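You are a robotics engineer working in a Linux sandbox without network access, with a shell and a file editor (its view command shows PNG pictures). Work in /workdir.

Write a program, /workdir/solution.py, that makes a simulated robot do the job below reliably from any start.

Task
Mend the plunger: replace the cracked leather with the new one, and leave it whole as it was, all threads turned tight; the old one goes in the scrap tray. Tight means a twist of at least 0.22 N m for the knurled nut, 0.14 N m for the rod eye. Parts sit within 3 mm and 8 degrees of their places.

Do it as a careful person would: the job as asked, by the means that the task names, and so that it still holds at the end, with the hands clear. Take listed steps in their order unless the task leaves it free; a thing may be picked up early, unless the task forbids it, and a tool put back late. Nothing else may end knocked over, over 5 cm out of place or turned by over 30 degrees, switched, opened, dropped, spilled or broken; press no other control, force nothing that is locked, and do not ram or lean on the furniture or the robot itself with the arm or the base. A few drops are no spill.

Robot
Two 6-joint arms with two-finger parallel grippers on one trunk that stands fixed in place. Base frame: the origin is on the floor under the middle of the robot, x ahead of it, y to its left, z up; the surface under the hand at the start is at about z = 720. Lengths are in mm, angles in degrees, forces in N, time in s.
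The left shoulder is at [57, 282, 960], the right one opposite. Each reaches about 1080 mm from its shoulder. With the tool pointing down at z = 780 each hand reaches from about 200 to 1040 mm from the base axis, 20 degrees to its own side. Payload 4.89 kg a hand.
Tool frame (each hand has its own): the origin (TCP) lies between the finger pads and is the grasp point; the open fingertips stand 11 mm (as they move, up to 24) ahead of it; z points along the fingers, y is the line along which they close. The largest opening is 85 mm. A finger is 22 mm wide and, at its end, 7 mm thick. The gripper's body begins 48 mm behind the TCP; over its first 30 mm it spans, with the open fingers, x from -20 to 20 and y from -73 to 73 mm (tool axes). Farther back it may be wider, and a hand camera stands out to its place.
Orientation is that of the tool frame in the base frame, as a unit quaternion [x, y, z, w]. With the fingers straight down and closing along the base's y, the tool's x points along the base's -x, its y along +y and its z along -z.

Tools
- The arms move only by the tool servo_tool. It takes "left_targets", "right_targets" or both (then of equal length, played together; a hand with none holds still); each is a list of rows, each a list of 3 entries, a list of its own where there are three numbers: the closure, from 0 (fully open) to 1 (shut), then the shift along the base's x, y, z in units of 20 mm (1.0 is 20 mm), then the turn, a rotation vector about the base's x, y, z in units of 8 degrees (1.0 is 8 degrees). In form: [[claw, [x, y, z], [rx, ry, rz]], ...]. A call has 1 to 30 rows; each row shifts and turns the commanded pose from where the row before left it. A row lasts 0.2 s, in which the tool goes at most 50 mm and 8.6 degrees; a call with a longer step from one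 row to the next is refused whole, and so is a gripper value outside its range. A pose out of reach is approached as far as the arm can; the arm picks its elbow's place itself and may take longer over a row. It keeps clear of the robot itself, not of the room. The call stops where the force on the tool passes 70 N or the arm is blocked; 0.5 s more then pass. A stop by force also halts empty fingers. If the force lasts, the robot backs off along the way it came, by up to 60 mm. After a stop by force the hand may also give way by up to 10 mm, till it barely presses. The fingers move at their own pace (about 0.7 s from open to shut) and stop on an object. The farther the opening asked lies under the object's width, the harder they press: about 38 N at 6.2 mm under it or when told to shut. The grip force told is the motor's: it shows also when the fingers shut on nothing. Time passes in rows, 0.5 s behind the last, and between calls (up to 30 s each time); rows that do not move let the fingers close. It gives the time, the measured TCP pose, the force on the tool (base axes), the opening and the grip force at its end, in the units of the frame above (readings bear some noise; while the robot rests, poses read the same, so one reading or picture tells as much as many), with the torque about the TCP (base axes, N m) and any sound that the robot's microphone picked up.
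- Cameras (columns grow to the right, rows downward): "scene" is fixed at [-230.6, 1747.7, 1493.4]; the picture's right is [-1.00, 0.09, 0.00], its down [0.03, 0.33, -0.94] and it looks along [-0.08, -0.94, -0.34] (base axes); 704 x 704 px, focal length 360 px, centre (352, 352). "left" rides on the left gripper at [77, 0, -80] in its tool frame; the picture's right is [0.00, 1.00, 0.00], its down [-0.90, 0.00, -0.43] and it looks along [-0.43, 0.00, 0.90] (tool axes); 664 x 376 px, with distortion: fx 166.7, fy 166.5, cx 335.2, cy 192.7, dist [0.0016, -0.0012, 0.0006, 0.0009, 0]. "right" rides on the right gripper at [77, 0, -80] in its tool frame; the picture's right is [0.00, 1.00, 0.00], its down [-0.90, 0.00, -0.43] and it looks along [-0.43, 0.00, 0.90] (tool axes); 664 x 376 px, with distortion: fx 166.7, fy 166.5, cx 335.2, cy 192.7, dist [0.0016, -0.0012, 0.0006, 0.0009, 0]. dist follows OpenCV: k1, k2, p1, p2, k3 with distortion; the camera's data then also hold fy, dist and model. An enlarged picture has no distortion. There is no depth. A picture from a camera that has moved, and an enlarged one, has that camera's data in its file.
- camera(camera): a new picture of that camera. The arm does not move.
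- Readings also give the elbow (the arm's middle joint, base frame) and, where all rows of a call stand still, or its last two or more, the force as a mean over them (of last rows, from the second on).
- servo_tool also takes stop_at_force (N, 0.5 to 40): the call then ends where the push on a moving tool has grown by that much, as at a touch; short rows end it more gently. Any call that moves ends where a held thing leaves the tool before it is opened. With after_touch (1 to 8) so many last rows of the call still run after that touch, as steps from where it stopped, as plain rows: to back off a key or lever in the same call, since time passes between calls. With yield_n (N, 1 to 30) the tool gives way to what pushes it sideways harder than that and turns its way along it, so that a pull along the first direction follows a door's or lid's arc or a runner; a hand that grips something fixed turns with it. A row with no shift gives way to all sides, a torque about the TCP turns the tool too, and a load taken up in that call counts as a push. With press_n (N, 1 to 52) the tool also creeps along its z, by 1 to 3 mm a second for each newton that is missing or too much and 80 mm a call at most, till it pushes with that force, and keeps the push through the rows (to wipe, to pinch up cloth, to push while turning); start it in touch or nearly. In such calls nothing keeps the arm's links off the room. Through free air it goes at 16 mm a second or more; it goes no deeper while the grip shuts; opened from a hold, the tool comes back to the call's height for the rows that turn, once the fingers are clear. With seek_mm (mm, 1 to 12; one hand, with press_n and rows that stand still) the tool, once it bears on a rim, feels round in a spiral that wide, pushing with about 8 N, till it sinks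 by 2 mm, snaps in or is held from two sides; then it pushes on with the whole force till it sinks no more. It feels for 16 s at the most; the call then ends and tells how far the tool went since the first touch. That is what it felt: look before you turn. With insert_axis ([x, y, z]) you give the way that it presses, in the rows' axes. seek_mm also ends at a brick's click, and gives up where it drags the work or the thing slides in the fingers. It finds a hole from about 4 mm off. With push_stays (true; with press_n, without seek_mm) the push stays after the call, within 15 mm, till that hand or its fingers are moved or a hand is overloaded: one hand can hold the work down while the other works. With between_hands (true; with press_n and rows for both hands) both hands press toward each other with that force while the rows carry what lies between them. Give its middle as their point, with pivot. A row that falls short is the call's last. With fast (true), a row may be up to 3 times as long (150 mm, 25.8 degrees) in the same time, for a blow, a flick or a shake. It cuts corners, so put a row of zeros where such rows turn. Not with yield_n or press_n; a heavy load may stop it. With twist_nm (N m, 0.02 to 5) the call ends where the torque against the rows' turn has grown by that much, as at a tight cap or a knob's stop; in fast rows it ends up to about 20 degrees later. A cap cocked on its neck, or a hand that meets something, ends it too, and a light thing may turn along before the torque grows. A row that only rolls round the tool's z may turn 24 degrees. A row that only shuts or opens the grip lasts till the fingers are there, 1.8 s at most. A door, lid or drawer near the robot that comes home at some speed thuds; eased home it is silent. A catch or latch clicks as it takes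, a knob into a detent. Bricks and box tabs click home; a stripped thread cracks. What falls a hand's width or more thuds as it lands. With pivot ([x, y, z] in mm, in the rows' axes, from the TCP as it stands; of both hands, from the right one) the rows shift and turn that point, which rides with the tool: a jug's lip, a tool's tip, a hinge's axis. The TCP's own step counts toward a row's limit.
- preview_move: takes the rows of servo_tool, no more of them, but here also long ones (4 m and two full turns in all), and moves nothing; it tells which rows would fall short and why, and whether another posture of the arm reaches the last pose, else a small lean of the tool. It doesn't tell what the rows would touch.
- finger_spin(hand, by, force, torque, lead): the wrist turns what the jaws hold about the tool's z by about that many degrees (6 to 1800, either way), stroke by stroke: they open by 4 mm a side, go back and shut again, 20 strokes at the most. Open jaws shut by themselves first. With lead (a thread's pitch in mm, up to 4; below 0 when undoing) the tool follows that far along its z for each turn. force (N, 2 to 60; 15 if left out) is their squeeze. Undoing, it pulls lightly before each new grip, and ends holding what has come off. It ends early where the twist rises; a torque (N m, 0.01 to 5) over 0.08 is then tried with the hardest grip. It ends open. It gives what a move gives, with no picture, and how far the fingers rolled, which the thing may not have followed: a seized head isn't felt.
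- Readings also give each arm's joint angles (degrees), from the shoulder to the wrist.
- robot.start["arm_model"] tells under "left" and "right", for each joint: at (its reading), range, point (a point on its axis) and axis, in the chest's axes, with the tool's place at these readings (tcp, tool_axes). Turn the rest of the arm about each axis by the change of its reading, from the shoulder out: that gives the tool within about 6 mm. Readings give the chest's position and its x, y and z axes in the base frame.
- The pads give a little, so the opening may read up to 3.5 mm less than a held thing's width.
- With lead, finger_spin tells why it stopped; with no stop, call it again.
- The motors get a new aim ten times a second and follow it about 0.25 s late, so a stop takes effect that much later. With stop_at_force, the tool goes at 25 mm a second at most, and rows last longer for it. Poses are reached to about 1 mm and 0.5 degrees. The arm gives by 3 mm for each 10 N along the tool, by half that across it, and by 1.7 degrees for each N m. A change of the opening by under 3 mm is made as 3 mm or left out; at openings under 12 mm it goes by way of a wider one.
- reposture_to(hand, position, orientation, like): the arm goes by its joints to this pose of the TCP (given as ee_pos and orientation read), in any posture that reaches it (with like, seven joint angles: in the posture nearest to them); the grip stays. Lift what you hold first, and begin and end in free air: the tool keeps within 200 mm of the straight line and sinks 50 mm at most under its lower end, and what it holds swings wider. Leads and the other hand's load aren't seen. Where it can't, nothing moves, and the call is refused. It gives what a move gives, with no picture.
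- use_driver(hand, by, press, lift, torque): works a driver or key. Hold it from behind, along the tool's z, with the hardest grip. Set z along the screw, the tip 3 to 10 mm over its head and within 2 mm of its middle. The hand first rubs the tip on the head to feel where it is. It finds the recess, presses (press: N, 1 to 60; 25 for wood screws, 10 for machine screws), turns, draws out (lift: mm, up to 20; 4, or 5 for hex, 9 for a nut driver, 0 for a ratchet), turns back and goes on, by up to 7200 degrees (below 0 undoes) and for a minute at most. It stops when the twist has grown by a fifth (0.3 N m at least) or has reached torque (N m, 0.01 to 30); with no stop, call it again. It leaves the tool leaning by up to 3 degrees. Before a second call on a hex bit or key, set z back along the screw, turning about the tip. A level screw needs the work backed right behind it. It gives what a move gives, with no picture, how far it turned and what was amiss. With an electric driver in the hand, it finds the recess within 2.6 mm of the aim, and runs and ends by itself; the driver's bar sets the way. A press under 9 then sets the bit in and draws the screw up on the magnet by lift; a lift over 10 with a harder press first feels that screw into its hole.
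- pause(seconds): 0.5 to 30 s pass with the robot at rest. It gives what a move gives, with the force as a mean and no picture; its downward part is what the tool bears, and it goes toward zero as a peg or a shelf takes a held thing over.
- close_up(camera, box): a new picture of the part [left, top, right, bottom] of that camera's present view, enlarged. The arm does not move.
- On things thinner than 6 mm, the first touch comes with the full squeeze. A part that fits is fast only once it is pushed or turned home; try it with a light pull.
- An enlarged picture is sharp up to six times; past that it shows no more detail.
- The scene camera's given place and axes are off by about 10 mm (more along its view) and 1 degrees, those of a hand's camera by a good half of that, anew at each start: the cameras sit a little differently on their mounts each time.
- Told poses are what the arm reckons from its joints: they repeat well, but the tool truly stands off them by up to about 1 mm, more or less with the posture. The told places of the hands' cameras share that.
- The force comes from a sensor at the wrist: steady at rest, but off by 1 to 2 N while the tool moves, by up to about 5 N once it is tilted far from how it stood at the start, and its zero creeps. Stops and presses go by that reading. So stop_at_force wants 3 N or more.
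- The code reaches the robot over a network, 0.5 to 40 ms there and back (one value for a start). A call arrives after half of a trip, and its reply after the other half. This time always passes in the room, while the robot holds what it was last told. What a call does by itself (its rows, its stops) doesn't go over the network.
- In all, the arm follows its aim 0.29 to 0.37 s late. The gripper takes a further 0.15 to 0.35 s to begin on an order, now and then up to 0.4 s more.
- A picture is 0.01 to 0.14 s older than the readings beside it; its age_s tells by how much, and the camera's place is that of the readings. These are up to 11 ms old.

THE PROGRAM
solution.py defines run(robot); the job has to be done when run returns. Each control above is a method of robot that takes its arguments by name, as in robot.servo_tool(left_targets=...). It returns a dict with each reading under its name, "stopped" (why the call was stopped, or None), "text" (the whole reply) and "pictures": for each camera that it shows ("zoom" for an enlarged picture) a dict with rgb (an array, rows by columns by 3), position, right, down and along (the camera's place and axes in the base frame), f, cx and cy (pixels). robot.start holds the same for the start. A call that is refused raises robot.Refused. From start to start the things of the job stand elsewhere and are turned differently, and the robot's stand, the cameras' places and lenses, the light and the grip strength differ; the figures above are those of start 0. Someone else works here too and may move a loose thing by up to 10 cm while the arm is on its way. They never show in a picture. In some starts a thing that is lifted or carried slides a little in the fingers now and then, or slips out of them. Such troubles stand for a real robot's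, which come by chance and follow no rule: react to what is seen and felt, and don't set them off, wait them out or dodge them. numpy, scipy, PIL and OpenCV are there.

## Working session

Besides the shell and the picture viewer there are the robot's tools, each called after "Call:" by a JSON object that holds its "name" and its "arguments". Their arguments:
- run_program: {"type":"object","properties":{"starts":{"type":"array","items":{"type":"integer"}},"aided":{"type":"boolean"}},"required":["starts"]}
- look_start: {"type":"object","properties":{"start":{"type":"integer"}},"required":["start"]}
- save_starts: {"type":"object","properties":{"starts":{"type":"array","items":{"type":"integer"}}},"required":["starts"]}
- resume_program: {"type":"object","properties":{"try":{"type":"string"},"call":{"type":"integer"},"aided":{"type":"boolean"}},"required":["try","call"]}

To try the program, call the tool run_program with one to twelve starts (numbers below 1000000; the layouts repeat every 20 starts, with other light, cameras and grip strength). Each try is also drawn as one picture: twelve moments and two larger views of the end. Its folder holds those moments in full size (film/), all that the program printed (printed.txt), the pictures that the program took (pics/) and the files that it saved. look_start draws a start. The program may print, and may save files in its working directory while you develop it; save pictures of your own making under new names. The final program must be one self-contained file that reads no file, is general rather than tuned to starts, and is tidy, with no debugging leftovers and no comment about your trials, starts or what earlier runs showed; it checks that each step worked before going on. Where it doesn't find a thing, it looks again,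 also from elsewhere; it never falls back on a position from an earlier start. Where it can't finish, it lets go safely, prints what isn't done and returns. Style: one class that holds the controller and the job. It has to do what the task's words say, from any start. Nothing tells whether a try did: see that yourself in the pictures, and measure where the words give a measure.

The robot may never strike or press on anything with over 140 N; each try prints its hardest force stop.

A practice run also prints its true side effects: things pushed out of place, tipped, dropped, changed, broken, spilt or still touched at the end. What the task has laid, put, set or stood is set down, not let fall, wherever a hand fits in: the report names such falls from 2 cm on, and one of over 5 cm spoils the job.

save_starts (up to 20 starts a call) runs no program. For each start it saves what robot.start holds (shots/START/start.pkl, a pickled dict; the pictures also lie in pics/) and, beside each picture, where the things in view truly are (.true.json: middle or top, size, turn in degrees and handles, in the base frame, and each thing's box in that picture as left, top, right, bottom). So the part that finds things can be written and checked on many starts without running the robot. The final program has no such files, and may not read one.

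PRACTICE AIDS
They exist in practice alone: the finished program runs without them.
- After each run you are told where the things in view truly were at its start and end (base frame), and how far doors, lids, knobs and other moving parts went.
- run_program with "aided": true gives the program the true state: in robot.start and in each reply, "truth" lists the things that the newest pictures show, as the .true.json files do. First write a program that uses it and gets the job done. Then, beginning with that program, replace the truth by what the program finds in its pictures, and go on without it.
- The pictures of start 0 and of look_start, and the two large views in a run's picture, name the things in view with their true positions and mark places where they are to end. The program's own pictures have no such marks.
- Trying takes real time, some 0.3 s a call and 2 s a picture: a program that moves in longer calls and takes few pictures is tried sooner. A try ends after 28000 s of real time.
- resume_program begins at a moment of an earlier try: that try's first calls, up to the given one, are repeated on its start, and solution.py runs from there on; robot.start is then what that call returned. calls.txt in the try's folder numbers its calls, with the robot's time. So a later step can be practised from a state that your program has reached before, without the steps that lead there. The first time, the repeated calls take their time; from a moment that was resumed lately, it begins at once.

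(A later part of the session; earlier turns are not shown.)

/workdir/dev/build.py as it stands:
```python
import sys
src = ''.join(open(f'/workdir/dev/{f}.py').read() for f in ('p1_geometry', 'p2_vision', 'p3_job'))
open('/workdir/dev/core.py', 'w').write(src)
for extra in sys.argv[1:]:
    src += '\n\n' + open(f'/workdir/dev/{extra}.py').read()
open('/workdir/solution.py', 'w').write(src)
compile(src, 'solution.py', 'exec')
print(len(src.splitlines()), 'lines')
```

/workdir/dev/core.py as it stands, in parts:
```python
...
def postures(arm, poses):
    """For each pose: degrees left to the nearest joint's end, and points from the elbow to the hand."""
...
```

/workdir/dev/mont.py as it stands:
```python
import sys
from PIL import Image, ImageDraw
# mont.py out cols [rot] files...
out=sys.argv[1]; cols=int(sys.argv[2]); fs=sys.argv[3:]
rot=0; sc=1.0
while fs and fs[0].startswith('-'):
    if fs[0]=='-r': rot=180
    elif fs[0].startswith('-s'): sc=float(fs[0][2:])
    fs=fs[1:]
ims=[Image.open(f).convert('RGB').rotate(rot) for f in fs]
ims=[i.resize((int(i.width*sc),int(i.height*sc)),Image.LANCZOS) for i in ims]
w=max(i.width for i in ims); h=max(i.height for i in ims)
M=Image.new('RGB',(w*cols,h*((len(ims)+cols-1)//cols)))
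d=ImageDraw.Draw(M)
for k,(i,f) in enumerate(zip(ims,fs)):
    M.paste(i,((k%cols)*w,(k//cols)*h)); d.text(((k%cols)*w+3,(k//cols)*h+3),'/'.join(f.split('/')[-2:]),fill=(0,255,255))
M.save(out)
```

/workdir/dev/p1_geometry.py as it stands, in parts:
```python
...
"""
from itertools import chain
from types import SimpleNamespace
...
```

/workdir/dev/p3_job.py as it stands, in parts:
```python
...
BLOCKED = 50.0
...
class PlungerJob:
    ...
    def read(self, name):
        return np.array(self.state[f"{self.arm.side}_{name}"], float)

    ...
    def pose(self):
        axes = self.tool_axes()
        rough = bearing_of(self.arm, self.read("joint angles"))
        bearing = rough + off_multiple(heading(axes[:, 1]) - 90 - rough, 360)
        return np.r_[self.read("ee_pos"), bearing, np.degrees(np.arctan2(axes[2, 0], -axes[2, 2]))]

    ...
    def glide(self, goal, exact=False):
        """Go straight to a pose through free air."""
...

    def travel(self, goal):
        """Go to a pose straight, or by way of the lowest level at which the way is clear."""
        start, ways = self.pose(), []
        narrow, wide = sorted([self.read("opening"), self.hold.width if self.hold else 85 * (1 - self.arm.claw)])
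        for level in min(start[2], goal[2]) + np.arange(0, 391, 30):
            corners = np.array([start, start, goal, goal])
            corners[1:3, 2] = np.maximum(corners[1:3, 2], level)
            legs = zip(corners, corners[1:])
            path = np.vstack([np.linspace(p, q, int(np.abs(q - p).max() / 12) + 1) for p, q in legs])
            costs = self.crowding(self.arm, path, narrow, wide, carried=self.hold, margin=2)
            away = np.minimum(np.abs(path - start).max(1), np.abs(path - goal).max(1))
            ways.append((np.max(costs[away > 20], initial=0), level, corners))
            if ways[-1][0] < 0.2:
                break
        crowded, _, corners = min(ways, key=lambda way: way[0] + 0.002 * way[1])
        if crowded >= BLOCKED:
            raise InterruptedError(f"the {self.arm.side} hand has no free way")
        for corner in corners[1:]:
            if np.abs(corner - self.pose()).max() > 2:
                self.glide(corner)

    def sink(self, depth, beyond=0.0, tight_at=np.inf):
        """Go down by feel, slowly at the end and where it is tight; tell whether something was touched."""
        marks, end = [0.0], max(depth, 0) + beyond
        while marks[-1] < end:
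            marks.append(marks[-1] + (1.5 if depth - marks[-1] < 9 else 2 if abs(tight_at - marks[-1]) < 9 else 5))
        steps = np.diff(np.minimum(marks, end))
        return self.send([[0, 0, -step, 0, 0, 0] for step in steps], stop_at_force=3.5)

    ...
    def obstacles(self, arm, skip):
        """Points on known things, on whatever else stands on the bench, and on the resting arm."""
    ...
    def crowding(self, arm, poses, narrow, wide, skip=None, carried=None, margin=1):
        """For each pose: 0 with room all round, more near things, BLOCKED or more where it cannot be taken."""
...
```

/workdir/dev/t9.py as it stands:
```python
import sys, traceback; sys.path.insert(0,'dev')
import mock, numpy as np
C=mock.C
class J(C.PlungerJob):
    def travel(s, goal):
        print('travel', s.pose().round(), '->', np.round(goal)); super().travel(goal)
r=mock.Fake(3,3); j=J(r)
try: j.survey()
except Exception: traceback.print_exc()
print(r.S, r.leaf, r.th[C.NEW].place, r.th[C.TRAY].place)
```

```bash
cd /workdir && cat >> dev/t9.py <<'EOF'
start=j.pose(); goal=np.array([760,59,972,-110,20.])
for lv in (0,60,120,200,300):
    a=start.copy(); b=goal.copy(); a[2]=max(a[2],949+lv); b[2]=max(b[2],949+lv)
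    path=np.linspace(a,b,19)
    print(lv, j.crowding(j.arm,path,85,85,margin=2).round(1), C.postures(j.arm,path)[0].round())
pts=j.obstacles(j.arm,None); hi=pts[(pts[:,2]>900)&(np.linalg.norm(pts[:,:2]-[770,50],axis=1)<200)]; print(len(hi)); print(hi[::max(1,len(hi)//30)].round())
EOF
python3 dev/t9.py 2>/dev/null | tail -60
```

```text
travel [ 539.  251. 1136.   -0.    0.] -> [ 430.  330. 1150.    0.    0.]
travel [ 536. -164. 1114.   -0.   -0.] -> [ 714.   78. 1036.    0.    3.]
travel [ 714.   78. 1036.   -0.    3.] -> [780.  43. 949. 110.  -5.]
travel [780.  43. 949. 110.  -5.] -> [ 760.   59.  972. -110.   20.]
[750.  70. 720.] [500. 380. 720.] [712. 278. 730.] [ 658. -307.  720.]
0 [0.  0.  0.  0.  0.  0.  0.  0.1 0.2 inf inf 0.2 0.1 0.  0.  0.  0.  0.
 0. ] [23. 24. 23. 22. 19. 16. 12.  8.  4.  1.  1.  5. 10. 16. 23. 29. 35. 41.
 42.]
60 [0.  0.  0.  0.  0.1 0.2 inf inf inf inf inf inf inf 0.1 0.  0.  0.  0.
 0. ] [12. 14. 14. 12.  9.  4. -3. -1. -1. -1. -1. -1. -5.  6. 15. 23. 31. 37.
 42.]
120 [inf inf inf inf inf inf inf inf inf inf inf inf inf inf inf 0.1 0.  0.
 0. ] [ -1. -12. -14.  -1.  -1.  -1.  -1.  -1.  -1.  -1.  -1.  -1.  -1.  -1.
  -4.  11.  21.  29.  35.]
200 [inf inf inf inf inf inf inf inf inf inf inf inf inf inf inf inf inf 0.1
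 0. ] [ -1.  -1.  -1.  -1.  -1.  -1.  -1.  -1.  -1.  -1.  -1.  -1.  -1.  -1.
  -1.  -1. -10.  11.  21.]
300 [inf inf inf inf inf inf inf inf inf inf inf inf inf inf inf inf inf inf
 inf] [-1. -1. -1. -1. -1. -1. -1. -1. -1. -1. -1. -1. -1. -1. -1. -1. -1. -1.
 -1.]
107
[[761.  82. 902.]
 [761.  75. 903.]
 [761.  84. 904.]
 [761.  75. 906.]
 [761.  90. 901.]
 [761.  83. 908.]
 [761.  73. 908.]
 [761.  65. 900.]
 [761.  88. 908.]
 [761.  77. 912.]
 [761.  67. 908.]
 [762.  94. 903.]
 [762.  86. 911.]
 [762.  74. 913.]
 [762.  64. 906.]
 [766.  93. 904.]
 [766.  84. 912.]
 [766.  73. 912.]
 [766.  64. 905.]
 [769.  92. 905.]
 [769.  83. 912.]
 [769.  72. 912.]
 [769.  63. 904.]
 [772.  92. 906.]
 [772.  82. 913.]
 [772.  70. 911.]
 [772.  62. 903.]
 [773.  89. 908.]
 [773.  79. 912.]
 [773.  68. 908.]
 [773.  90. 900.]
 [773.  83. 908.]
 [773.  73. 908.]
 [773.  66. 901.]
 [773.  81. 906.]
 [773.  72. 904.]]
```

```bash
cd /workdir && python3 - <<'EOF'
p='dev/p3_job.py'; s=open(p).read()
a=s.index('    def travel(self, goal):'); b=s.index('    def sink(self')
s=s[:a]+'''    def travel(self, goal):
        """Go to a pose straight, or else by the least detour upward and toward the trunk that is clear."""
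        start, ways = self.pose(), []
        narrow, wide = sorted([self.read("opening"), self.hold.width if self.hold else 85 * (1 - self.arm.claw)])
        for up, inward in sorted(product(range(0, 391, 30), (0, 100)), key=sum):
            corners = np.array([start, start, goal, goal])
            corners[1:3, 2] = np.maximum(corners[1:3, 2], min(start[2], goal[2]) + up)
            corners[1:3, 0] -= inward
            legs = zip(corners, corners[1:])
            path = np.vstack([np.linspace(p, q, int(np.abs(q - p).max() / 12) + 1) for p, q in legs])
            costs = self.crowding(self.arm, path, narrow, wide, carried=self.hold, margin=2)
            away = np.minimum(np.abs(path - start).max(1), np.abs(path - goal).max(1))
            ways.append((np.max(costs[away > 20], initial=0), up + inward, corners))
            if ways[-1][0] < 0.2:
                break
        crowded, _, corners = min(ways, key=lambda way: way[0] + 0.002 * way[1])
        if crowded >= BLOCKED:
            raise InterruptedError(f"the {self.arm.side} hand has no free way")
        for corner in corners[1:]:
            if np.abs(corner - self.pose()).max() > 2:
                self.glide(corner)

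'''+s[b:]
open(p,'w').write(s)
p='dev/p1_geometry.py'; s=open(p).read()
s=s.replace("from itertools import chain","from itertools import chain, product")
open(p,'w').write(s)
EOF
python3 dev/build.py; (timeout 560 python3 dev/mock.py 3 8 > /tmp/a.txt 2>&1 & timeout 560 python3 dev/mock.py 0 7 > /tmp/b.txt 2>&1; wait); cat /tmp/a.txt /tmp/b.txt; python3 dev/build.py hooks
```

```text
1283 lines
The plunger is mended, and the old leather lies in the scrap tray.
START 3 ok t 661 calls 325 pics 107 ring 178 real 50
The plunger is mended, and the old leather lies in the scrap tray.
START 8 ok t 656 calls 325 pics 109 ring -2 real 61
The plunger is mended, and the old leather lies in the scrap tray.
START 0 ok t 658 calls 326 pics 113 ring -2 real 59
The plunger is mended, and the old leather lies in the scrap tray.
START 7 ok t 658 calls 325 pics 107 ring -2 real 58
1360 lines
```

```bash
cd /workdir && (SLIP=0.3 nohup python3 dev/mock.py 20 21 22 23 24 25 26 27 28 29 34 > /tmp/slip.txt 2>&1 &) ; (MOVE=0.3 nohup python3 dev/mock.py 30 31 32 33 34 35 36 37 38 39 43 > /tmp/move.txt 2>&1 &); echo started
```

```text
started
```

Call:
{"name": "run_program", "arguments": {"starts": [0,3,7,18], "aided": true}}

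```text
start 0: the program ran to its end; ended at 815 s after 473 calls; force stops 0; side effects: none; picture: runs/013_start0/film.png
truly, at the start (base frame, mm): new leather middle [678.0, -242.0, 740.0], turned -108.0 degrees; follower ring middle [650.0, -20.0, 794.0], turned -90.0 degrees; valve disc middle [650.0, -20.0, 829.0], turned -90.0 degrees; valve weight middle [650.0, -20.0, 844.0], turned -90.0 degrees; rod eye middle [650.0, -20.0, 887.0], turned -90.0 degrees; cracked leather middle [650.0, -20.0, 785.0], turned -90.0 degrees; scrap tin top [738.0, 315.0, 724.0], turned -81.0 degrees
truly, at the end (base frame, mm): new leather middle [650.0, -20.0, 785.0], turned -108.0 degrees; follower ring middle [651.0, -20.0, 794.0], turned -93.0 degrees; valve disc middle [650.0, -21.0, 829.0], turned -85.0 degrees; valve weight middle [649.0, -21.0, 844.0], turned -86.0 degrees; knurled nut middle [650.0, -20.0, 816.0], turned 57.0 degrees; rod eye middle [650.0, -20.0, 887.0], turned -90.0 degrees; cracked leather middle [738.0, 315.0, 734.0], turned -75.0 degrees; scrap tin top [738.0, 315.0, 724.0], turned -81.0 degrees
truly, parts that move: cream market box left lid wing turns from 90 (shut) to 0 (open) degrees: 0 at the start, 0 to 0 on the way, 0 at the end; cream market box lid turns from 90 (shut) to 0 (open) degrees: 0 at the start, 0 to 0 on the way, 0 at the end; cream market box lid flap turns from 90 (shut) to 0 (open) degrees: 0 at the start, 0 to 0 on the way, 0 at the end
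Trying again: the valve weight slipped out of the fingers.
The plunger is mended, and the old leather lies in the scrap tray.

start 3: the program ran to its end; ended at 511 s after 318 calls; force stops 0; side effects: none; picture: runs/013_start3/film.png
truly, at the start (base frame, mm): new leather middle [712.0, 278.0, 740.0], turned 85.0 degrees; follower ring middle [750.0, 70.0, 794.0], turned 90.0 degrees; valve disc middle [750.0, 70.0, 829.0], turned 90.0 degrees; valve weight middle [750.0, 70.0, 844.0], turned 90.0 degrees; knurled nut middle [750.0, 70.0, 816.0], turned 90.0 degrees; rod eye middle [750.0, 70.0, 887.0], turned 90.0 degrees; cracked leather middle [750.0, 70.0, 785.0], turned 90.0 degrees; scrap tin top [658.0, -307.0, 724.0], turned 70.0 degrees; pump leaflet middle [503.0, 374.0, 853.0], turned 89.0 degrees; scrap tray middle [658.0, -307.0, 732.0], turned 70.0 degrees; leather board middle [712.0, 278.0, 725.0], turned 85.0 degrees
truly, at the end (base frame, mm): new leather middle [750.0, 70.0, 785.0], turned 84.0 degrees; follower ring middle [750.0, 69.0, 794.0], turned 86.0 degrees; valve disc middle [510.0, 50.0, 726.0], turned 90.0 degrees; valve weight middle [610.0, -31.0, 729.0], turned 90.0 degrees; knurled nut middle [668.0, -30.0, 727.0], turned -133.0 degrees; rod eye middle [610.0, 70.0, 745.0], turned 0.0 degrees; cracked leather middle [658.0, -300.0, 734.0], turned 77.0 degrees; scrap tin top [658.0, -307.0, 724.0], turned 70.0 degrees; pump leaflet middle [503.0, 374.0, 853.0], turned 89.0 degrees; yellow plum jam jar middle [224.0, 748.0, 969.0], turned 13.0 degrees; yellow plum jam jar middle [317.0, 754.0, 969.0], turned -4.0 degrees; yellow plum jam jar middle [131.0, 746.0, 969.0], turned 7.0 degrees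; blackcurrant jam jar middle [409.0, 745.0, 969.0], turned 18.0 degrees
Trying again: the fingers missed the knurled nut.
Trying again: the right hand did not get where it was sent.
Trying again: the right hand did not get where it was sent.
Trying again: the right hand did not get where it was sent.
Trying again: the right hand did not get where it was sent.
Trying again: the right hand did not get where it was sent.
Trying again: the right hand did not get where it was sent.
Trying again: the right hand did not get where it was sent.
Trying again: the right hand did not get where it was sent.
Trying again: the right hand did not get where it was sent.
Giving up: it has been tried too often. Not done: knurled nut to the rod; valve disc to the rod; valve weight to the rod; rod eye to the rod; cracked leather to the scrap tray
The hand stays where it is: the right hand did not get where it was sent.

start 7: the program ran to its end; ended at 779 s after 465 calls; force stops 0; side effects: none; picture: runs/013_start7/film.png
truly, at the start (base frame, mm): new leather middle [745.0, -365.0, 740.0], turned -66.0 degrees; follower ring middle [700.0, -170.0, 794.0], turned -90.0 degrees; valve disc middle [700.0, -170.0, 829.0], turned -90.0 degrees; valve weight middle [700.0, -170.0, 844.0], turned -90.0 degrees; knurled nut middle [700.0, -170.0, 816.0], turned -90.0 degrees; rod eye middle [700.0, -170.0, 887.0], turned -90.0 degrees; cracked leather middle [700.0, -170.0, 785.0], turned -90.0 degrees; scrap tin top [752.0, 163.0, 724.0], turned -118.0 degrees
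truly, at the end (base frame, mm): new leather middle [701.0, -170.0, 785.0], turned -68.0 degrees; follower ring middle [701.0, -170.0, 794.0], turned -96.0 degrees; valve disc middle [701.0, -170.0, 829.0], turned -90.0 degrees; valve weight middle [701.0, -170.0, 844.0], turned -93.0 degrees; knurled nut middle [700.0, -170.0, 816.0], turned 98.0 degrees; rod eye middle [700.0, -170.0, 887.0], turned -91.0 degrees; cracked leather middle [751.0, 160.0, 734.0], turned -90.0 degrees; scrap tin top [752.0, 163.0, 724.0], turned -118.0 degrees
truly, parts that move: cream market box left lid wing turns from 90 (shut) to 0 (open) degrees: 0 at the start, 0 to 0 on the way, 0 at the end; cream market box lid turns from 90 (shut) to 0 (open) degrees: 0 at the start, 0 to 0 on the way, 0 at the end; cream market box lid flap turns from 90 (shut) to 0 (open) degrees: 0 at the start, 0 to 0 on the way, 0 at the end
Trying again: the fingers missed the knurled nut.
The plunger is mended, and the old leather lies in the scrap tray.

start 18: the program ran to its end; ended at 848 s after 484 calls; force stops 0; side effects: none; picture: runs/013_start18/film.png
truly, at the start (base frame, mm): new leather middle [722.0, -160.0, 740.0], turned -100.0 degrees; follower ring middle [700.0, 30.0, 794.0], turned -90.0 degrees; valve disc middle [700.0, 30.0, 829.0], turned -90.0 degrees; valve weight middle [700.0, 30.0, 844.0], turned -90.0 degrees; knurled nut middle [700.0, 30.0, 816.0], turned -90.0 degrees; rod eye middle [700.0, 30.0, 887.0], turned -90.0 degrees; cracked leather middle [700.0, 30.0, 785.0], turned -90.0 degrees; scrap tin top [749.0, 363.0, 724.0], turned -100.0 degrees; scrap tray middle [749.0, 363.0, 732.0], turned -100.0 degrees
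truly, at the end (base frame, mm): new leather middle [700.0, 31.0, 785.0], turned -102.0 degrees; follower ring middle [701.0, 31.0, 794.0], turned -89.0 degrees; valve disc middle [700.0, 31.0, 829.0], turned -90.0 degrees; valve weight middle [700.0, 31.0, 844.0], turned -89.0 degrees; knurled nut middle [700.0, 30.0, 816.0], turned 56.0 degrees; rod eye middle [700.0, 30.0, 887.0], turned -93.0 degrees; cracked leather middle [748.0, 363.0, 734.0], turned -91.0 degrees; scrap tin top [749.0, 363.0, 724.0], turned -100.0 degrees
truly, parts that move: cream market box lid flap turns from 90 (shut) to 0 (open) degrees: 0 at the start, 0 to 0 on the way, 0 at the end
The plunger is mended, and the old leather lies in the scrap tray.
```

```bash
cd /workdir; cat /tmp/slip.txt | cut -c1-160 | grep -v "^   \[mock.*SLIP" | grep -v "slipped out" | tail -40; echo ======; cat /tmp/move.txt | cut -c1-160 | grep -v MOVED | tail -40
```

```text
START 21 ok t 662 calls 332 pics 111 ring -2 real 74
Trying again: the follower ring does not go down to its place.
The plunger is mended, and the old leather lies in the scrap tray.
START 22 ok t 840 calls 441 pics 177 ring -2 real 158
   [mock 273] touch cracked leather 0
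Trying again: the fingers met something beside the knurled nut.
   [mock 286] touch cracked leather 0
Trying again: the fingers met something beside the knurled nut.
   [mock 298] touch cracked leather 0
Trying again: the fingers met something beside the knurled nut.
   [mock 311] touch cracked leather 0
Trying again: the fingers met something beside the knurled nut.
   [mock 323] touch cracked leather 0
Trying again: the fingers met something beside the knurled nut.
   [mock 336] touch cracked leather 0
Trying again: the fingers met something beside the knurled nut.
   [mock 348] touch cracked leather 0
Trying again: the fingers met something beside the knurled nut.
   [mock 361] touch cracked leather 0
Trying again: the fingers met something beside the knurled nut.
   [mock 373] touch cracked leather 0
Trying again: the fingers met something beside the knurled nut.
Giving up: it has been tried too often. Not done: knurled nut to the bench; follower ring to the bench; cracked leather to the scrap tray; new leather to the ro
START 23 FAILED t 383 calls 173 pics 74 ring 90 real 57
Giving up: no hand can get at the follower ring. Not done: follower ring to the bench; cracked leather to the scrap tray; new leather to the rod; follower ring 
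START 24 FAILED t 344 calls 166 pics 79 ring -90 real 55
Trying again: the follower ring does not go down to its place.
Trying again: the knurled nut does not go down to its place.
Giving up: no hand can get at the knurled nut. Not done: knurled nut to the rod; valve disc to the rod; valve weight to the rod; rod eye to the rod; cracked lea
START 25 FAILED t 719 calls 380 pics 194 ring -105 real 130
The plunger is mended, and the old leather lies in the scrap tray.
START 26 ok t 769 calls 385 pics 145 ring -2 real 115
The plunger is mended, and the old leather lies in the scrap tray.
START 27 ok t 692 calls 345 pics 121 ring -2 real 86
Giving up: no hand can get at the cracked leather. Not done: cracked leather to the scrap tray; new leather to the rod; follower ring to the rod; knurled nut to
START 28 FAILED t 409 calls 198 pics 109 ring -137 real 81
Giving up: no hand can get at the valve weight. Not done: valve weight to the bench; valve disc to the bench; knurled nut to the bench; follower ring to the ben
START 29 FAILED t 171 calls 82 pics 48 ring -105 real 37
Giving up: no hand can get at the valve weight. Not done: valve weight to the rod; rod eye to the rod; cracked leather to the scrap tray
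START 34 FAILED t 602 calls 294 pics 126 ring 90 real 82
======
Trying again: the rod eye is not where it was seen.
The plunger is mended, and the old leather lies in the scrap tray.
START 30 ok t 664 calls 329 pics 123 ring -2 real 78
The plunger is mended, and the old leather lies in the scrap tray.
START 31 ok t 670 calls 330 pics 125 ring -2 real 118
The plunger is mended, and the old leather lies in the scrap tray.
START 32 ok t 662 calls 327 pics 120 ring -2 real 81
The plunger is mended, and the old leather lies in the scrap tray.
START 33 ok t 672 calls 332 pics 124 ring -1 real 86
The plunger is mended, and the old leather lies in the scrap tray.
START 34 ok t 659 calls 325 pics 113 ring 178 real 72
The plunger is mended, and the old leather lies in the scrap tray.
START 35 ok t 663 calls 328 pics 126 ring -2 real 88
The plunger is mended, and the old leather lies in the scrap tray.
START 36 ok t 658 calls 325 pics 109 ring -2 real 78
The plunger is mended, and the old leather lies in the scrap tray.
START 37 ok t 672 calls 330 pics 131 ring -2 real 107
The plunger is mended, and the old leather lies in the scrap tray.
START 38 ok t 694 calls 340 pics 133 ring -2 real 83
The plunger is mended, and the old leather lies in the scrap tray.
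START 39 ok t 672 calls 331 pics 129 ring -2 real 82
Trying again: the knurled nut is not where it was seen.
Trying again: the valve weight is not where it was seen.
The plunger is mended, and the old leather lies in the scrap tray.
START 43 ok t 677 calls 334 pics 130 ring 179 real 79
```

```bash
cd /workdir && grep -v '^ *[0-9.]*     ' runs/013_start3/log.txt | cut -c1-170 | tail -45
```

```text
 406.6   fit check_hold new leather 0.76 moved [-0.3, 0.3, 0.0] err [-0.3, 0.6, 0.3] slant 0.2/0 
 406.6   guess plunger stand #61 n 1 score [0.72] colour 0.67 err [-0.4, -0.2, 0.0] slant 0.0/0 OK cpu 0.2
 413.6   fit check_hold new leather 0.72 moved [-0.3, 0.2, 0.2] err [0.3, 0.8, 0.7] slant 0.5/1 
 429.3 RELEASED new leather err [0.1, 0.5, -0.2] slant 0.3/0
 432.4   guess plunger stand #63 n 1 score [0.71] colour 0.91 err [0.2, 0.2, 0.0] slant 0.0/0 OK cpu 0.2
 432.4   guess new leather #64 n 9 score [0.76, 0.76, 0.46] colour 0.38 err [-0.3, 0.6, 0.3] slant 0.0/0 OK cpu 0.6
 432.4   guess follower ring not in view
 435.1   guess follower ring #65 n 1 score [0.8] colour 0.96 err [-0.9, 0.0, 0.0] slant 0.0/0 OK cpu 0.1
 435.1 PLAN follower ring rod ('right', [0.26, -0.07, -35.0, -35.0]) cpu 2.1
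 438.8   guess follower ring #66 n 1 score [0.77] colour 0.35 err [-0.8, -0.1, 0.0] slant 0.0/0 OK cpu 0.1
 446.6   fit check_hold follower ring 0.85 moved [0.3, 0.3, -0.3] err [-0.4, -0.1, -0.3] slant 0.3/0 
 450.9   fit check_hold follower ring 0.84 moved [-0.1, 0.0, 0.6] err [-0.4, 0.5, 1.0] slant 0.7/0 
 450.9   guess plunger stand #69 n 1 score [0.72] colour 0.92 err [0.3, -0.2, 0.0] slant 0.0/0 OK cpu 0.1
 465.7 RELEASED follower ring err [-0.6, 0.3, 0.2] slant 0.4/0
 467.3   guess plunger stand #70 n 1 score [0.71] colour 0.98 err [0.4, -0.1, 0.0] slant 0.0/0 OK cpu 0.2
 467.3   guess follower ring #71 n 8 score [0.79, 0.78, 0.36] colour 0.88 err [-0.5, 0.6, 0.9] slant 0.0/0 OK cpu 0.4
 467.3   guess knurled nut #72 n 1 score [0.82] colour 0.14 err [0.7, -0.1, 0.0] slant 0.0/0 OK cpu 0.1
 467.3 PLAN knurled nut rod ('right', [0.52, 6.86, 0.0, 0.0]) cpu 0.5
 470.3   guess knurled nut #73 n 1 score [0.78] colour 0.37 err [0.3, -0.2, 0.0] slant 0.0/0 OK cpu 0.1
 478.0 TROUBLE the fingers missed the knurled nut
 482.4   guess knurled nut #74 n 1 score [0.09] colour 0.79 err [52.0, -66.8, 0.0] slant 0.0/0 REJECTED cpu 0.1
 484.1   guess knurled nut #75 n 1 score [0.04] colour 0.71 err [26.4, -47.5, 0.0] slant 0.0/0 REJECTED cpu 0.1
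 484.1   guess knurled nut #76 n 9 score [0.46, 0.44, 0.4] colour 0.31 err [49.7, -230.3, 10.5] slant 90.0/0 REJECTED cpu 0.7
 484.1   guess knurled nut #77 n 9 score [0.33, 0.3, 0.3] colour 0.86 err [16.7, -202.5, 10.5] slant 90.0/0 REJECTED cpu 0.4
 484.1   guess knurled nut #78 n 9 score [0.41, 0.4, 0.37] colour 0.91 err [-69.8, -271.4, 14.5] slant 90.0/0 REJECTED cpu 0.7
 487.7   guess knurled nut #79 n 1 score [0.03] colour 0.67 err [52.9, -48.5, 0.0] slant 0.0/0 REJECTED cpu 0.1
 487.7   guess knurled nut #80 n 9 score [0.83, 0.65, 0.65] colour 0.89 err [-297.1, 402.4, 10.5] slant 90.0/0 OK cpu 0.6
 493.3 TROUBLE the right hand did not get where it was sent
 494.1   guess knurled nut #81 n 1 score [0.0] colour 0.00 err [42.3, -60.2, 0.0] slant 0.0/0 REJECTED cpu 0.0
 495.3 TROUBLE the right hand did not get where it was sent
 496.1   guess knurled nut #82 n 1 score [0.0] colour 0.00 err [42.3, -60.2, 0.0] slant 0.0/0 REJECTED cpu 0.0
 497.3 TROUBLE the right hand did not get where it was sent
 498.1   guess knurled nut #83 n 1 score [0.0] colour 0.00 err [42.3, -60.2, 0.0] slant 0.0/0 REJECTED cpu 0.0
 499.2 TROUBLE the right hand did not get where it was sent
 500.0   guess knurled nut #84 n 1 score [0.0] colour 0.00 err [42.3, -60.2, 0.0] slant 0.0/0 REJECTED cpu 0.0
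 501.2 TROUBLE the right hand did not get where it was sent
 502.0   guess knurled nut #85 n 1 score [0.0] colour 0.00 err [42.3, -60.2, 0.0] slant 0.0/0 REJECTED cpu 0.0
 503.1 TROUBLE the right hand did not get where it was sent
 503.9   guess knurled nut #86 n 1 score [0.0] colour 0.00 err [42.3, -60.2, 0.0] slant 0.0/0 REJECTED cpu 0.0
 505.1 TROUBLE the right hand did not get where it was sent
 505.9   guess knurled nut #87 n 1 score [0.0] colour 0.00 err [42.3, -60.2, 0.0] slant 0.0/0 REJECTED cpu 0.0
 507.0 TROUBLE the right hand did not get where it was sent
 507.8   guess knurled nut #88 n 1 score [0.0] colour 0.00 err [42.3, -60.2, 0.0] slant 0.0/0 REJECTED cpu 0.0
 509.0 TROUBLE the right hand did not get where it was sent
 510.7 END
```

View /workdir/runs/013_start0/film.png

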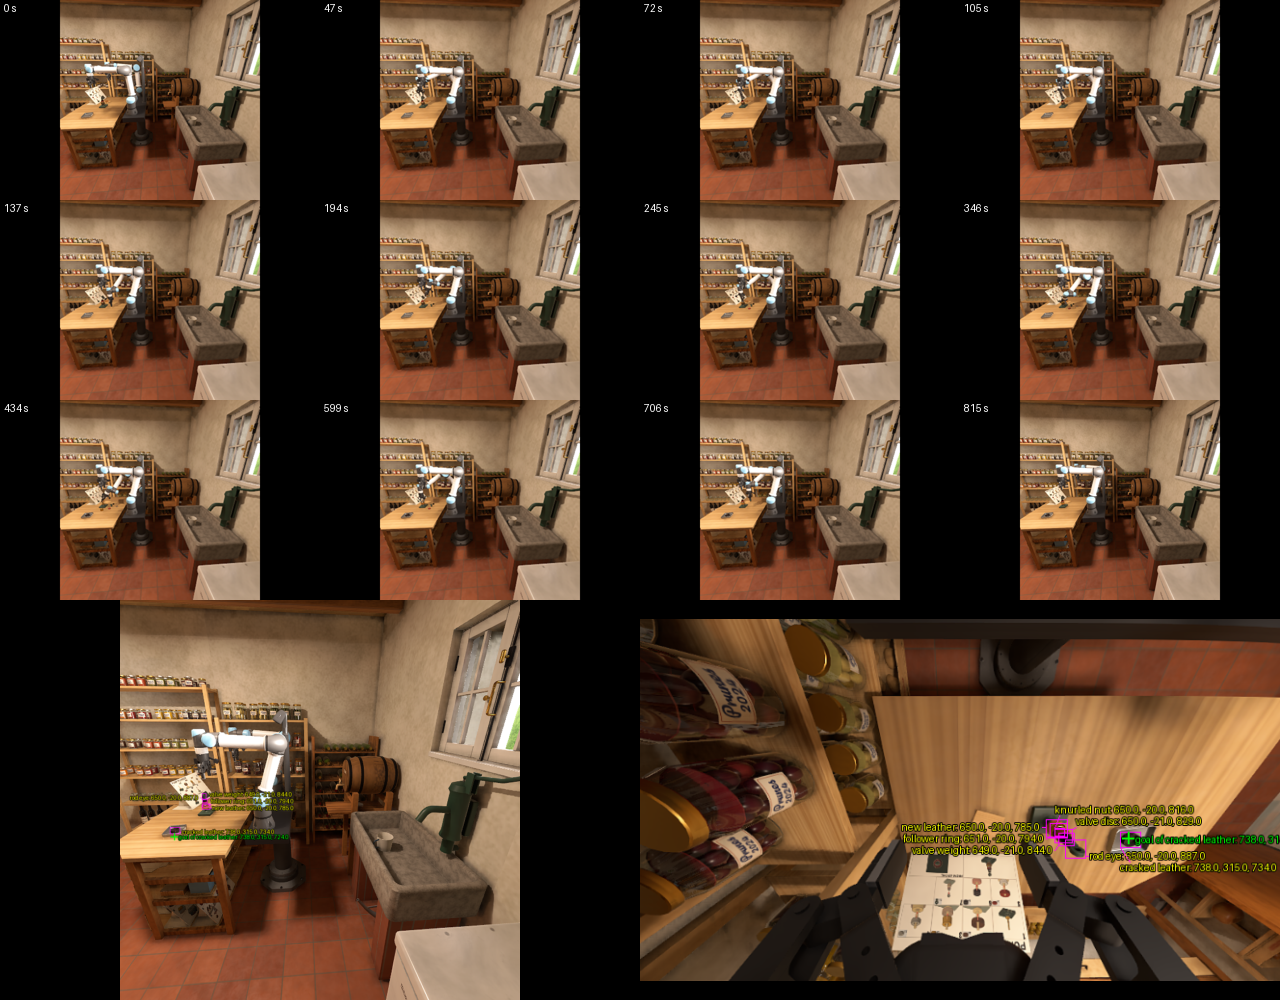

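```bash
cd /workdir && awk '$1>=467 && $1<=497' runs/013_start3/log.txt | cut -c1-230
```

```text
 467.3     travel>glide r 2 [-77.6, -0.3, 19.3, -0.2, 12.0, 0.3] -> [665.2, 69.2, 937.4, 0.4, -22.6] F [-0.2, 0.1, 0.2] M [-0.02, 0.0, 0.01] op 85.3 
 467.3   guess plunger stand #70 n 1 score [0.71] colour 0.98 err [0.4, -0.1, 0.0] slant 0.0/0 OK cpu 0.2
 467.3   guess follower ring #71 n 8 score [0.79, 0.78, 0.36] colour 0.88 err [-0.5, 0.6, 0.9] slant 0.0/0 OK cpu 0.4
 467.3   guess knurled nut #72 n 1 score [0.82] colour 0.14 err [0.7, -0.1, 0.0] slant 0.0/0 OK cpu 0.1
 467.3 PLAN knurled nut rod ('right', [0.52, 6.86, 0.0, 0.0]) cpu 0.5
 470.3     travel>glide r 5 [45.5, -159.3, -131.4, -1.5, 22.5, 6.5] -> [710.8, -90.2, 806.6, 7.0, -0.4] F [-0.3, 0.1, 1.3] M [-0.05, -0.01, 0.06] op 53.3 
 470.3   guess knurled nut #73 n 1 score [0.78] colour 0.37 err [0.3, -0.2, 0.0] slant 0.0/0 OK cpu 0.1
 471.4     take>glide r 1 [-0.5, -0.0, -8.6, -0.1, 0.3, -0.1] -> [710.4, -90.5, 797.5, 6.9, 0.1] F [0.3, -0.1, 1.4] M [-0.01, 0.07, 0.07] op 53.3 
 475.0     take>sink r 15 [0.0, 0.0, -52.9, 0.0, 0.0, 0.0] -> [710.3, -90.3, 744.7, 6.9, 0.1] F [-0.2, -0.3, 1.1] M [0.03, 0.02, 0.08] op 53.3 
 476.4     grip>open_to r 1 [0.0, 0.0, 0.0, 0.0, 0.0, 0.0] -> [710.2, -90.3, 744.6, 6.9, 0.1] F [0.1, -0.1, 0.0] M [0.01, 0.01, -0.01] op 0.0 
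 478.0     grip>open_to r 1 [0.0, 0.0, 0.0, 0.0, 0.0, 0.0] -> [710.2, -90.3, 744.7, 6.9, 0.1] F [0.1, 0.1, 0.2] M [-0.02, 0.02, -0.02] op 53.3 
 478.0 TROUBLE the fingers missed the knurled nut
 478.8     let_go>open_to r 1 [0.0, 0.0, 0.0, 0.0, 0.0, 0.0] -> [710.2, -90.3, 744.7, 6.9, 0.1] F [0.1, 0.0, 0.2] M [-0.01, 0.02, -0.02] op 53.3 
 482.4     let_go>rise r 15 [0.0, 0.0, 71.3, 0.0, 0.0, 0.0] -> [710.4, -90.2, 816.5, 6.9, 0.1] F [0.3, -0.2, -0.3] M [0.02, 0.03, -0.06] op 53.3 
 482.4   guess knurled nut #74 n 1 score [0.09] colour 0.79 err [52.0, -66.8, 0.0] slant 0.0/0 REJECTED cpu 0.1
 484.1     travel>glide r 2 [-47.8, -0.2, 54.5, 0.3, -5.1, -6.9] -> [662.7, -90.3, 871.3, -0.1, -4.9] F [0.2, 0.3, -0.3] M [-0.05, 0.03, -0.04] op 85.3 
 484.1   guess knurled nut #75 n 1 score [0.04] colour 0.71 err [26.4, -47.5, 0.0] slant 0.0/0 REJECTED cpu 0.1
 484.1   guess knurled nut #76 n 9 score [0.46, 0.44, 0.4] colour 0.31 err [49.7, -230.3, 10.5] slant 90.0/0 REJECTED cpu 0.7
 484.1   guess knurled nut #77 n 9 score [0.33, 0.3, 0.3] colour 0.86 err [16.7, -202.5, 10.5] slant 90.0/0 REJECTED cpu 0.4
 484.1   guess knurled nut #78 n 9 score [0.41, 0.4, 0.37] colour 0.91 err [-69.8, -271.4, 14.5] slant 90.0/0 REJECTED cpu 0.7
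 487.7     travel>glide r 4 [-36.0, -0.1, 174.4, 0.1, 9.9, 0.1] -> [626.2, -90.4, 1045.4, -0.1, 4.6] F [0.6, 0.2, -0.3] M [-0.06, 0.07, -0.03] op 85.3 
 487.7   guess knurled nut #79 n 1 score [0.03] colour 0.67 err [52.9, -48.5, 0.0] slant 0.0/0 REJECTED cpu 0.1
 487.7   guess knurled nut #80 n 9 score [0.83, 0.65, 0.65] colour 0.89 err [-297.1, 402.4, 10.5] slant 90.0/0 OK cpu 0.6
 490.0     travel>glide r 3 [-100.0, 0.0, 0.0, 0.3, -0.0, 0.0] -> [526.8, -89.9, 1045.5, -0.1, 4.7] F [1.1, 0.2, 0.3] M [-0.04, 0.14, -0.01] op 85.3 
 493.3     travel>glide r 13 [-293.4, 462.2, -174.2, -0.2, -9.7, 0.0] -> [242.5, 356.7, 877.0, -0.2, -4.2] F [0.2, 0.1, -0.2] M [-0.04, 0.03, -0.05] op 85.3 
 493.3 TROUBLE the right hand did not get where it was sent
 494.1     let_go>open_to r 1 [0.0, 0.0, 0.0, 0.0, 0.0, 0.0] -> [243.2, 357.1, 877.0, -0.2, -4.4] F [0.2, -0.1, -0.3] M [-0.02, 0.02, -0.03] op 85.3 
 494.1   guess knurled nut #81 n 1 score [0.0] colour 0.00 err [42.3, -60.2, 0.0] slant 0.0/0 REJECTED cpu 0.0
 495.3     travel>glide r 3 [-100.0, 0.0, 0.0, -0.0, 0.0, 0.0] -> [243.3, 357.1, 877.1, -0.2, -4.4] F [0.0, 0.0, -0.2] M [-0.03, -0.01, -0.03] op 85.3 
 495.3 TROUBLE the right hand did not get where it was sent
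 496.1     let_go>open_to r 1 [0.0, 0.0, 0.0, 0.0, 0.0, 0.0] -> [243.2, 357.1, 877.1, -0.2, -4.4] F [0.2, 0.1, -0.2] M [-0.04, 0.01, -0.03] op 85.3 
 496.1   guess knurled nut #82 n 1 score [0.0] colour 0.00 err [42.3, -60.2, 0.0] slant 0.0/0 REJECTED cpu 0.0
```

```bash
cd /workdir && for s in 0 7; do echo == $s; grep -B9 -A16 TROUBLE runs/013_start$s/log.txt | cut -c1-220; done
```

```text
== 0
 146.0   guess valve weight #24 n 4 score [0.89, 0.89, 0.43] colour 0.97 err [-1.0, -0.1, -0.1] slant 0.0/0 OK cpu 0.2
 146.0 PLAN valve weight bench ('right', [0.6, -0.57, 0.0, 0.0]) cpu 2.1
 149.9     travel>glide r 3 [85.3, -2.1, -16.7, 0.3, 22.7, -0.2] -> [649.5, -20.4, 919.0, -0.3, 0.0] F [0.4, -0.6, 0.4] M [0.05, 0.05, 0.03] op 49.9 
 149.9   guess plunger stand #25 n 1 score [0.75] colour 0.92 err [-1.8, -0.8, 0.0] slant 0.0/0 OK cpu 0.2
 150.9     take>glide r 1 [-0.4, -0.1, -8.0, 0.0, 0.0, -0.2] -> [649.2, -21.0, 910.4, -0.8, 0.0] F [0.6, -0.3, 0.1] M [0.0, 0.09, 0.03] op 49.9 
 151.8     glide>glide r 1 [-0.1, 0.5, 0.6, -0.1, 0.0, 0.2] -> [648.6, -20.0, 911.3, -0.3, 0.0] F [-0.1, -0.5, -0.3] M [0.03, -0.01, 0.01] op 49.9 
 155.2     take>sink r 14 [0.0, 0.0, -51.4, 0.0, 0.0, 0.0] -> [648.7, -20.0, 859.5, -0.3, 0.0] F [0.4, -0.5, 0.4] M [0.05, 0.04, 0.01] op 49.9 
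 156.7     grip>open_to r 1 [0.0, 0.0, 0.0, 0.0, 0.0, 0.0] -> [648.7, -20.0, 859.7, -0.3, 0.0] F [0.2, 0.2, -0.6] M [-0.03, 0.04, 0.0] op 31.9 
 158.6     lift>rise r 10 [0.0, 0.0, 49.0, 0.0, 0.0, 0.0] -> [648.5, -19.8, 885.1, -0.3, 0.0] F [-0.1, 0.4, -1.1] M [-0.09, 0.02, 0.0] op 9.6 stopped in row 7 (right hand): the held thing left the tool; the commanded pos
 158.6 TROUBLE the valve weight slipped out of the fingers
 160.0     let_go>open_to r 1 [0.0, 0.0, 0.0, 0.0, 0.0, 0.0] -> [648.5, -19.8, 885.1, -0.3, 0.0] F [-0.1, 0.4, -1.2] M [-0.06, 0.0, 0.0] op 42.5 
 162.5     let_go>rise r 9 [0.0, 0.0, 43.9, 0.0, 0.0, 0.0] -> [648.3, -19.8, 929.2, -0.3, 0.0] F [-0.1, -0.2, -0.4] M [0.02, -0.01, 0.0] op 42.5 
 164.4     travel>glide r 3 [-83.5, 0.3, 7.8, -0.2, -23.0, 0.3] -> [564.7, -20.2, 937.1, -0.0, -23.0] F [-1.1, -0.2, -0.2] M [-0.01, -0.14, 0.07] op 85.2 
 164.4   guess plunger stand #26 n 1 score [0.63] colour 0.94 err [-0.9, -0.4, 0.0] slant 0.0/0 OK cpu 0.1
 164.4   guess valve weight #27 n 4 score [0.88, 0.44, 0.43] colour 0.93 err [0.0, 0.3, -0.2] slant 0.0/0 OK cpu 0.2
 164.4 PLAN valve weight bench ('right', [0.6, -0.6, 0.0, 0.0]) cpu 2.5
 168.8     travel>glide r 3 [84.4, -0.3, -18.1, 0.2, 23.0, -0.6] -> [649.2, -19.9, 918.4, -0.6, 0.0] F [0.3, -0.0, -0.1] M [-0.01, 0.06, 0.01] op 50.5 
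 168.8   guess plunger stand #28 n 1 score [0.75] colour 0.92 err [-1.8, -0.8, 0.0] slant 0.0/0 OK cpu 0.1
 169.9     take>glide r 1 [-0.1, -0.6, -7.4, -0.1, 0.0, -0.0] -> [649.4, -20.4, 912.0, -0.6, 0.0] F [-0.8, -0.1, -0.4] M [0.01, -0.11, -0.01] op 50.5 
 170.7     glide>glide r 1 [-0.3, -0.1, -1.0, -0.1, 0.0, -0.0] -> [649.3, -20.1, 910.6, -0.6, 0.0] F [-0.8, 0.1, -0.5] M [-0.01, -0.11, -0.01] op 50.5 
 174.0     take>sink r 13 [0.0, 0.0, -50.7, 0.0, 0.0, 0.0] -> [649.1, -20.3, 860.1, -0.6, 0.0] F [0.0, -0.2, -0.0] M [0.0, -0.01, -0.01] op 50.5 
 175.4     grip>open_to r 1 [0.0, 0.0, 0.0, 0.0, 0.0, 0.0] -> [649.1, -20.3, 860.1, -0.6, 0.0] F [-0.3, 0.5, 0.5] M [-0.03, -0.01, 0.0] op 31.9 
 178.1     lift>rise r 10 [0.0, 0.0, 49.0, 0.0, 0.0, 0.0] -> [649.0, -20.3, 909.2, -0.6, 0.0] F [0.2, 0.5, -1.7] M [-0.05, 0.05, 0.0] op 31.9 
 178.1   fit check_hold valve weight 0.89 moved [-1.3, -0.7, 0.9] err [-1.3, 0.0, 1.0] slant 0.3/0 
 179.3     travel>glide r 1 [0.0, 0.0, 21.9, -0.1, 0.0, 0.0] -> [649.1, -20.3, 931.3, -0.6, 0.1] F [0.2, 0.3, -1.5] M [-0.02, 0.06, 0.0] op 31.9 
 181.4     travel>glide r 7 [-140.0, -100.2, -0.2, 0.5, -0.1, 0.6] -> [509.1, -120.8, 931.0, -0.1, -0.2] F [-0.1, 0.6, -1.5] M [-0.06, 0.02, 0.02] op 31.9 
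== 7
 456.3   guess knurled nut #68 n 1 score [0.83] colour 0.20 err [0.3, -0.3, 0.0] slant 0.0/0 OK cpu 0.1
 456.3 PLAN knurled nut rod ('right', [0.52, -7.05, 0.0, 0.0]) cpu 0.4
 458.5     travel>glide r 2 [48.3, -0.9, -64.4, -0.1, 5.3, -6.9] -> [460.2, -189.9, 805.9, -6.9, -0.0] F [-3.3, -0.3, 1.4] M [0.04, -0.24, -0.01] op 53.0 
 458.5   guess knurled nut #69 n 1 score [0.82] colour 0.67 err [0.2, -0.2, 0.0] slant 0.0/0 OK cpu 0.1
 459.4     take>glide r 1 [0.0, -0.3, -7.9, 0.5, -0.0, -0.2] -> [460.3, -190.2, 798.7, -7.5, 0.2] F [-3.0, -0.9, 1.2] M [0.15, -0.18, -0.01] op 53.0 
 460.2     glide>glide r 1 [-0.1, -0.0, -0.7, -0.1, -0.2, 0.4] -> [460.2, -190.1, 797.9, -6.9, 0.2] F [-3.3, -0.2, 1.5] M [0.04, -0.24, 0.0] op 53.0 
 463.9     take>sink r 15 [0.0, 0.0, -53.3, 0.0, 0.0, 0.0] -> [460.3, -190.1, 744.3, -6.9, 0.2] F [-3.4, -0.8, 1.8] M [0.12, -0.24, 0.0] op 53.0 
 465.3     grip>open_to r 1 [0.0, 0.0, 0.0, 0.0, 0.0, 0.0] -> [460.3, -190.1, 744.3, -6.9, 0.2] F [-0.1, -0.0, -0.6] M [0.0, -0.02, 0.0] op 0.0 
 466.7     grip>open_to r 1 [0.0, 0.0, 0.0, 0.0, 0.0, 0.0] -> [460.3, -190.1, 744.3, -6.9, 0.2] F [-0.0, 0.1, -0.2] M [-0.02, -0.01, 0.0] op 52.7 
 466.7 TROUBLE the fingers missed the knurled nut
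 467.5     let_go>open_to r 1 [0.0, 0.0, 0.0, 0.0, 0.0, 0.0] -> [460.3, -190.1, 744.3, -6.9, 0.2] F [-0.1, -0.0, -0.2] M [0.01, -0.02, -0.01] op 52.7 
 471.1     let_go>rise r 15 [0.0, 0.0, 71.7, 0.0, 0.0, 0.0] -> [459.9, -190.1, 816.2, -6.9, 0.2] F [0.3, -0.1, -1.0] M [0.04, 0.04, -0.04] op 52.7 
 471.1   guess knurled nut #70 n 1 score [0.31] colour 0.73 err [-47.9, 85.5, 0.0] slant 0.0/0 REJECTED cpu 0.1
 472.9     travel>glide r 2 [-48.2, 0.3, 54.6, -0.4, -5.2, 6.9] -> [412.1, -190.2, 870.7, 0.1, -5.2] F [0.7, -0.1, -1.0] M [0.05, 0.07, -0.02] op 84.7 
 472.9   guess knurled nut #71 n 1 score [0.07] colour 0.73 err [-15.5, 94.3, 0.0] slant 0.0/0 REJECTED cpu 0.0
 472.9   guess knurled nut #72 n 9 score [0.56, 0.55, 0.54] colour 0.27 err [-204.3, -133.1, 10.5] slant 90.0/0 OK cpu 0.4
 472.9   guess knurled nut #73 n 9 score [0.82, 0.49, 0.44] colour 0.61 err [1.6, -0.2, 0.0] slant 0.0/0 OK cpu 0.7
 477.3     travel>glide r 12 [80.8, -53.7, -10.1, -0.0, 0.1, -90.0] -> [492.7, -244.1, 861.4, -89.8, -4.9] F [-0.4, 0.1, -0.4] M [-0.01, -0.06, -0.02] op 84.7 
 477.3   guess knurled nut #74 n 10 score [0.7, 0.7, 0.34] colour 0.57 err [1.0, -0.5, 0.0] slant 0.0/0 OK cpu 0.9
 477.3 PLAN knurled nut rod ('right', [0.54, -90.02, 0.0, 0.0]) cpu 0.5
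 480.5     travel>glide r 2 [-0.7, -38.4, -55.4, 4.9, -0.2, -0.3] -> [491.9, -282.5, 805.9, -90.2, -0.3] F [0.3, 0.6, -0.5] M [-0.08, 0.04, 0.0] op 52.7 
 480.5   guess knurled nut #75 n 1 score [0.7] colour 0.50 err [0.5, -0.6, 0.0] slant 0.0/0 OK cpu 0.1
 481.4     take>glide r 1 [-0.4, -0.1, -7.9, 0.3, 0.2, 0.1] -> [492.0, -282.6, 798.2, -90.2, 0.2] F [0.2, 0.5, -0.4] M [-0.05, 0.02, -0.01] op 52.7 
 485.0     take>sink r 15 [0.0, 0.0, -53.6, 0.0, 0.0, 0.0] -> [491.6, -282.6, 744.4, -90.2, 0.2] F [0.9, 0.3, -0.4] M [-0.04, 0.11, -0.02] op 52.7 
 487.0     grip>open_to r 1 [0.0, 0.0, 0.0, 0.0, 0.0, 0.0] -> [491.5, -282.6, 744.4, -90.2, 0.2] F [-0.3, -0.1, 0.1] M [0.03, 0.0, 0.0] op 34.3 
 488.2     lift>rise r 3 [0.0, 0.0, 12.0, 0.0, 0.0, 0.0] -> [491.6, -282.5, 756.3, -90.2, 0.2] F [-0.7, -0.2, -1.2] M [0.03, -0.1, -0.02] op 34.3 
```

```bash
cd /workdir/runs/013_start3 && ls pics | tail -40 | tr '\n' ' '; ls ov_07[3-9]* ov_080*; grep -n "" calls.txt | sed -n '278,300p' | cut -c1-150
```

```text
313_zoom.json 313_zoom.png 314_right.json 314_right.png 316_zoom.json 316_zoom.png 323_zoom.json 323_zoom.png 325_zoom.json 325_zoom.png 326_right.json 326_right.png 327_zoom.json 327_zoom.png 328_zoom.json 328_zoom.png 329_zoom.json 329_zoom.png 331_zoom.json 331_zoom.png 332_right.json 332_right.png 333_zoom.json 333_zoom.png 338_zoom.json 338_zoom.png 341_zoom.json 341_zoom.png 344_zoom.json 344_zoom.png 347_zoom.json 347_zoom.png 350_zoom.json 350_zoom.png 353_zoom.json 353_zoom.png 356_zoom.json 356_zoom.png 359_zoom.json 359_zoom.png ov_073_guess_nut.jpg
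ov_074_guess_nut.jpg
ov_075_guess_nut.jpg
ov_076_guess_nut.jpg
ov_077_guess_nut.jpg
ov_078_guess_nut.jpg
ov_079_guess_nut.jpg
ov_080_guess_nut.jpg
278:278 478.8 s servo_tool
279:279 482.4 s servo_tool
280:280 482.4 s close_up
281:281 484.1 s servo_tool
282:282 484.1 s close_up
283:283 484.3 s camera
284:284 484.4 s close_up
285:285 485.1 s close_up
286:286 485.6 s close_up
287:287 487.7 s servo_tool
288:288 487.8 s close_up
289:289 487.9 s camera
290:290 488.0 s close_up
291:291 490.0 s servo_tool
292:292 493.3 s servo_tool
293:293 494.1 s servo_tool
294:294 494.1 s close_up
295:295 495.3 s servo_tool
296:296 496.1 s servo_tool
297:297 496.1 s close_up
298:298 497.3 s servo_tool
299:299 498.1 s servo_tool
300:300 498.1 s close_up
```

```bash
cd /workdir/runs/013_start3 && python3 ../../dev/mont.py /tmp/m.png 2 pics/326_right.png pics/332_right.png ov_080_guess_nut.jpg ov_076_guess_nut.jpg
```

```text
(no output)
```

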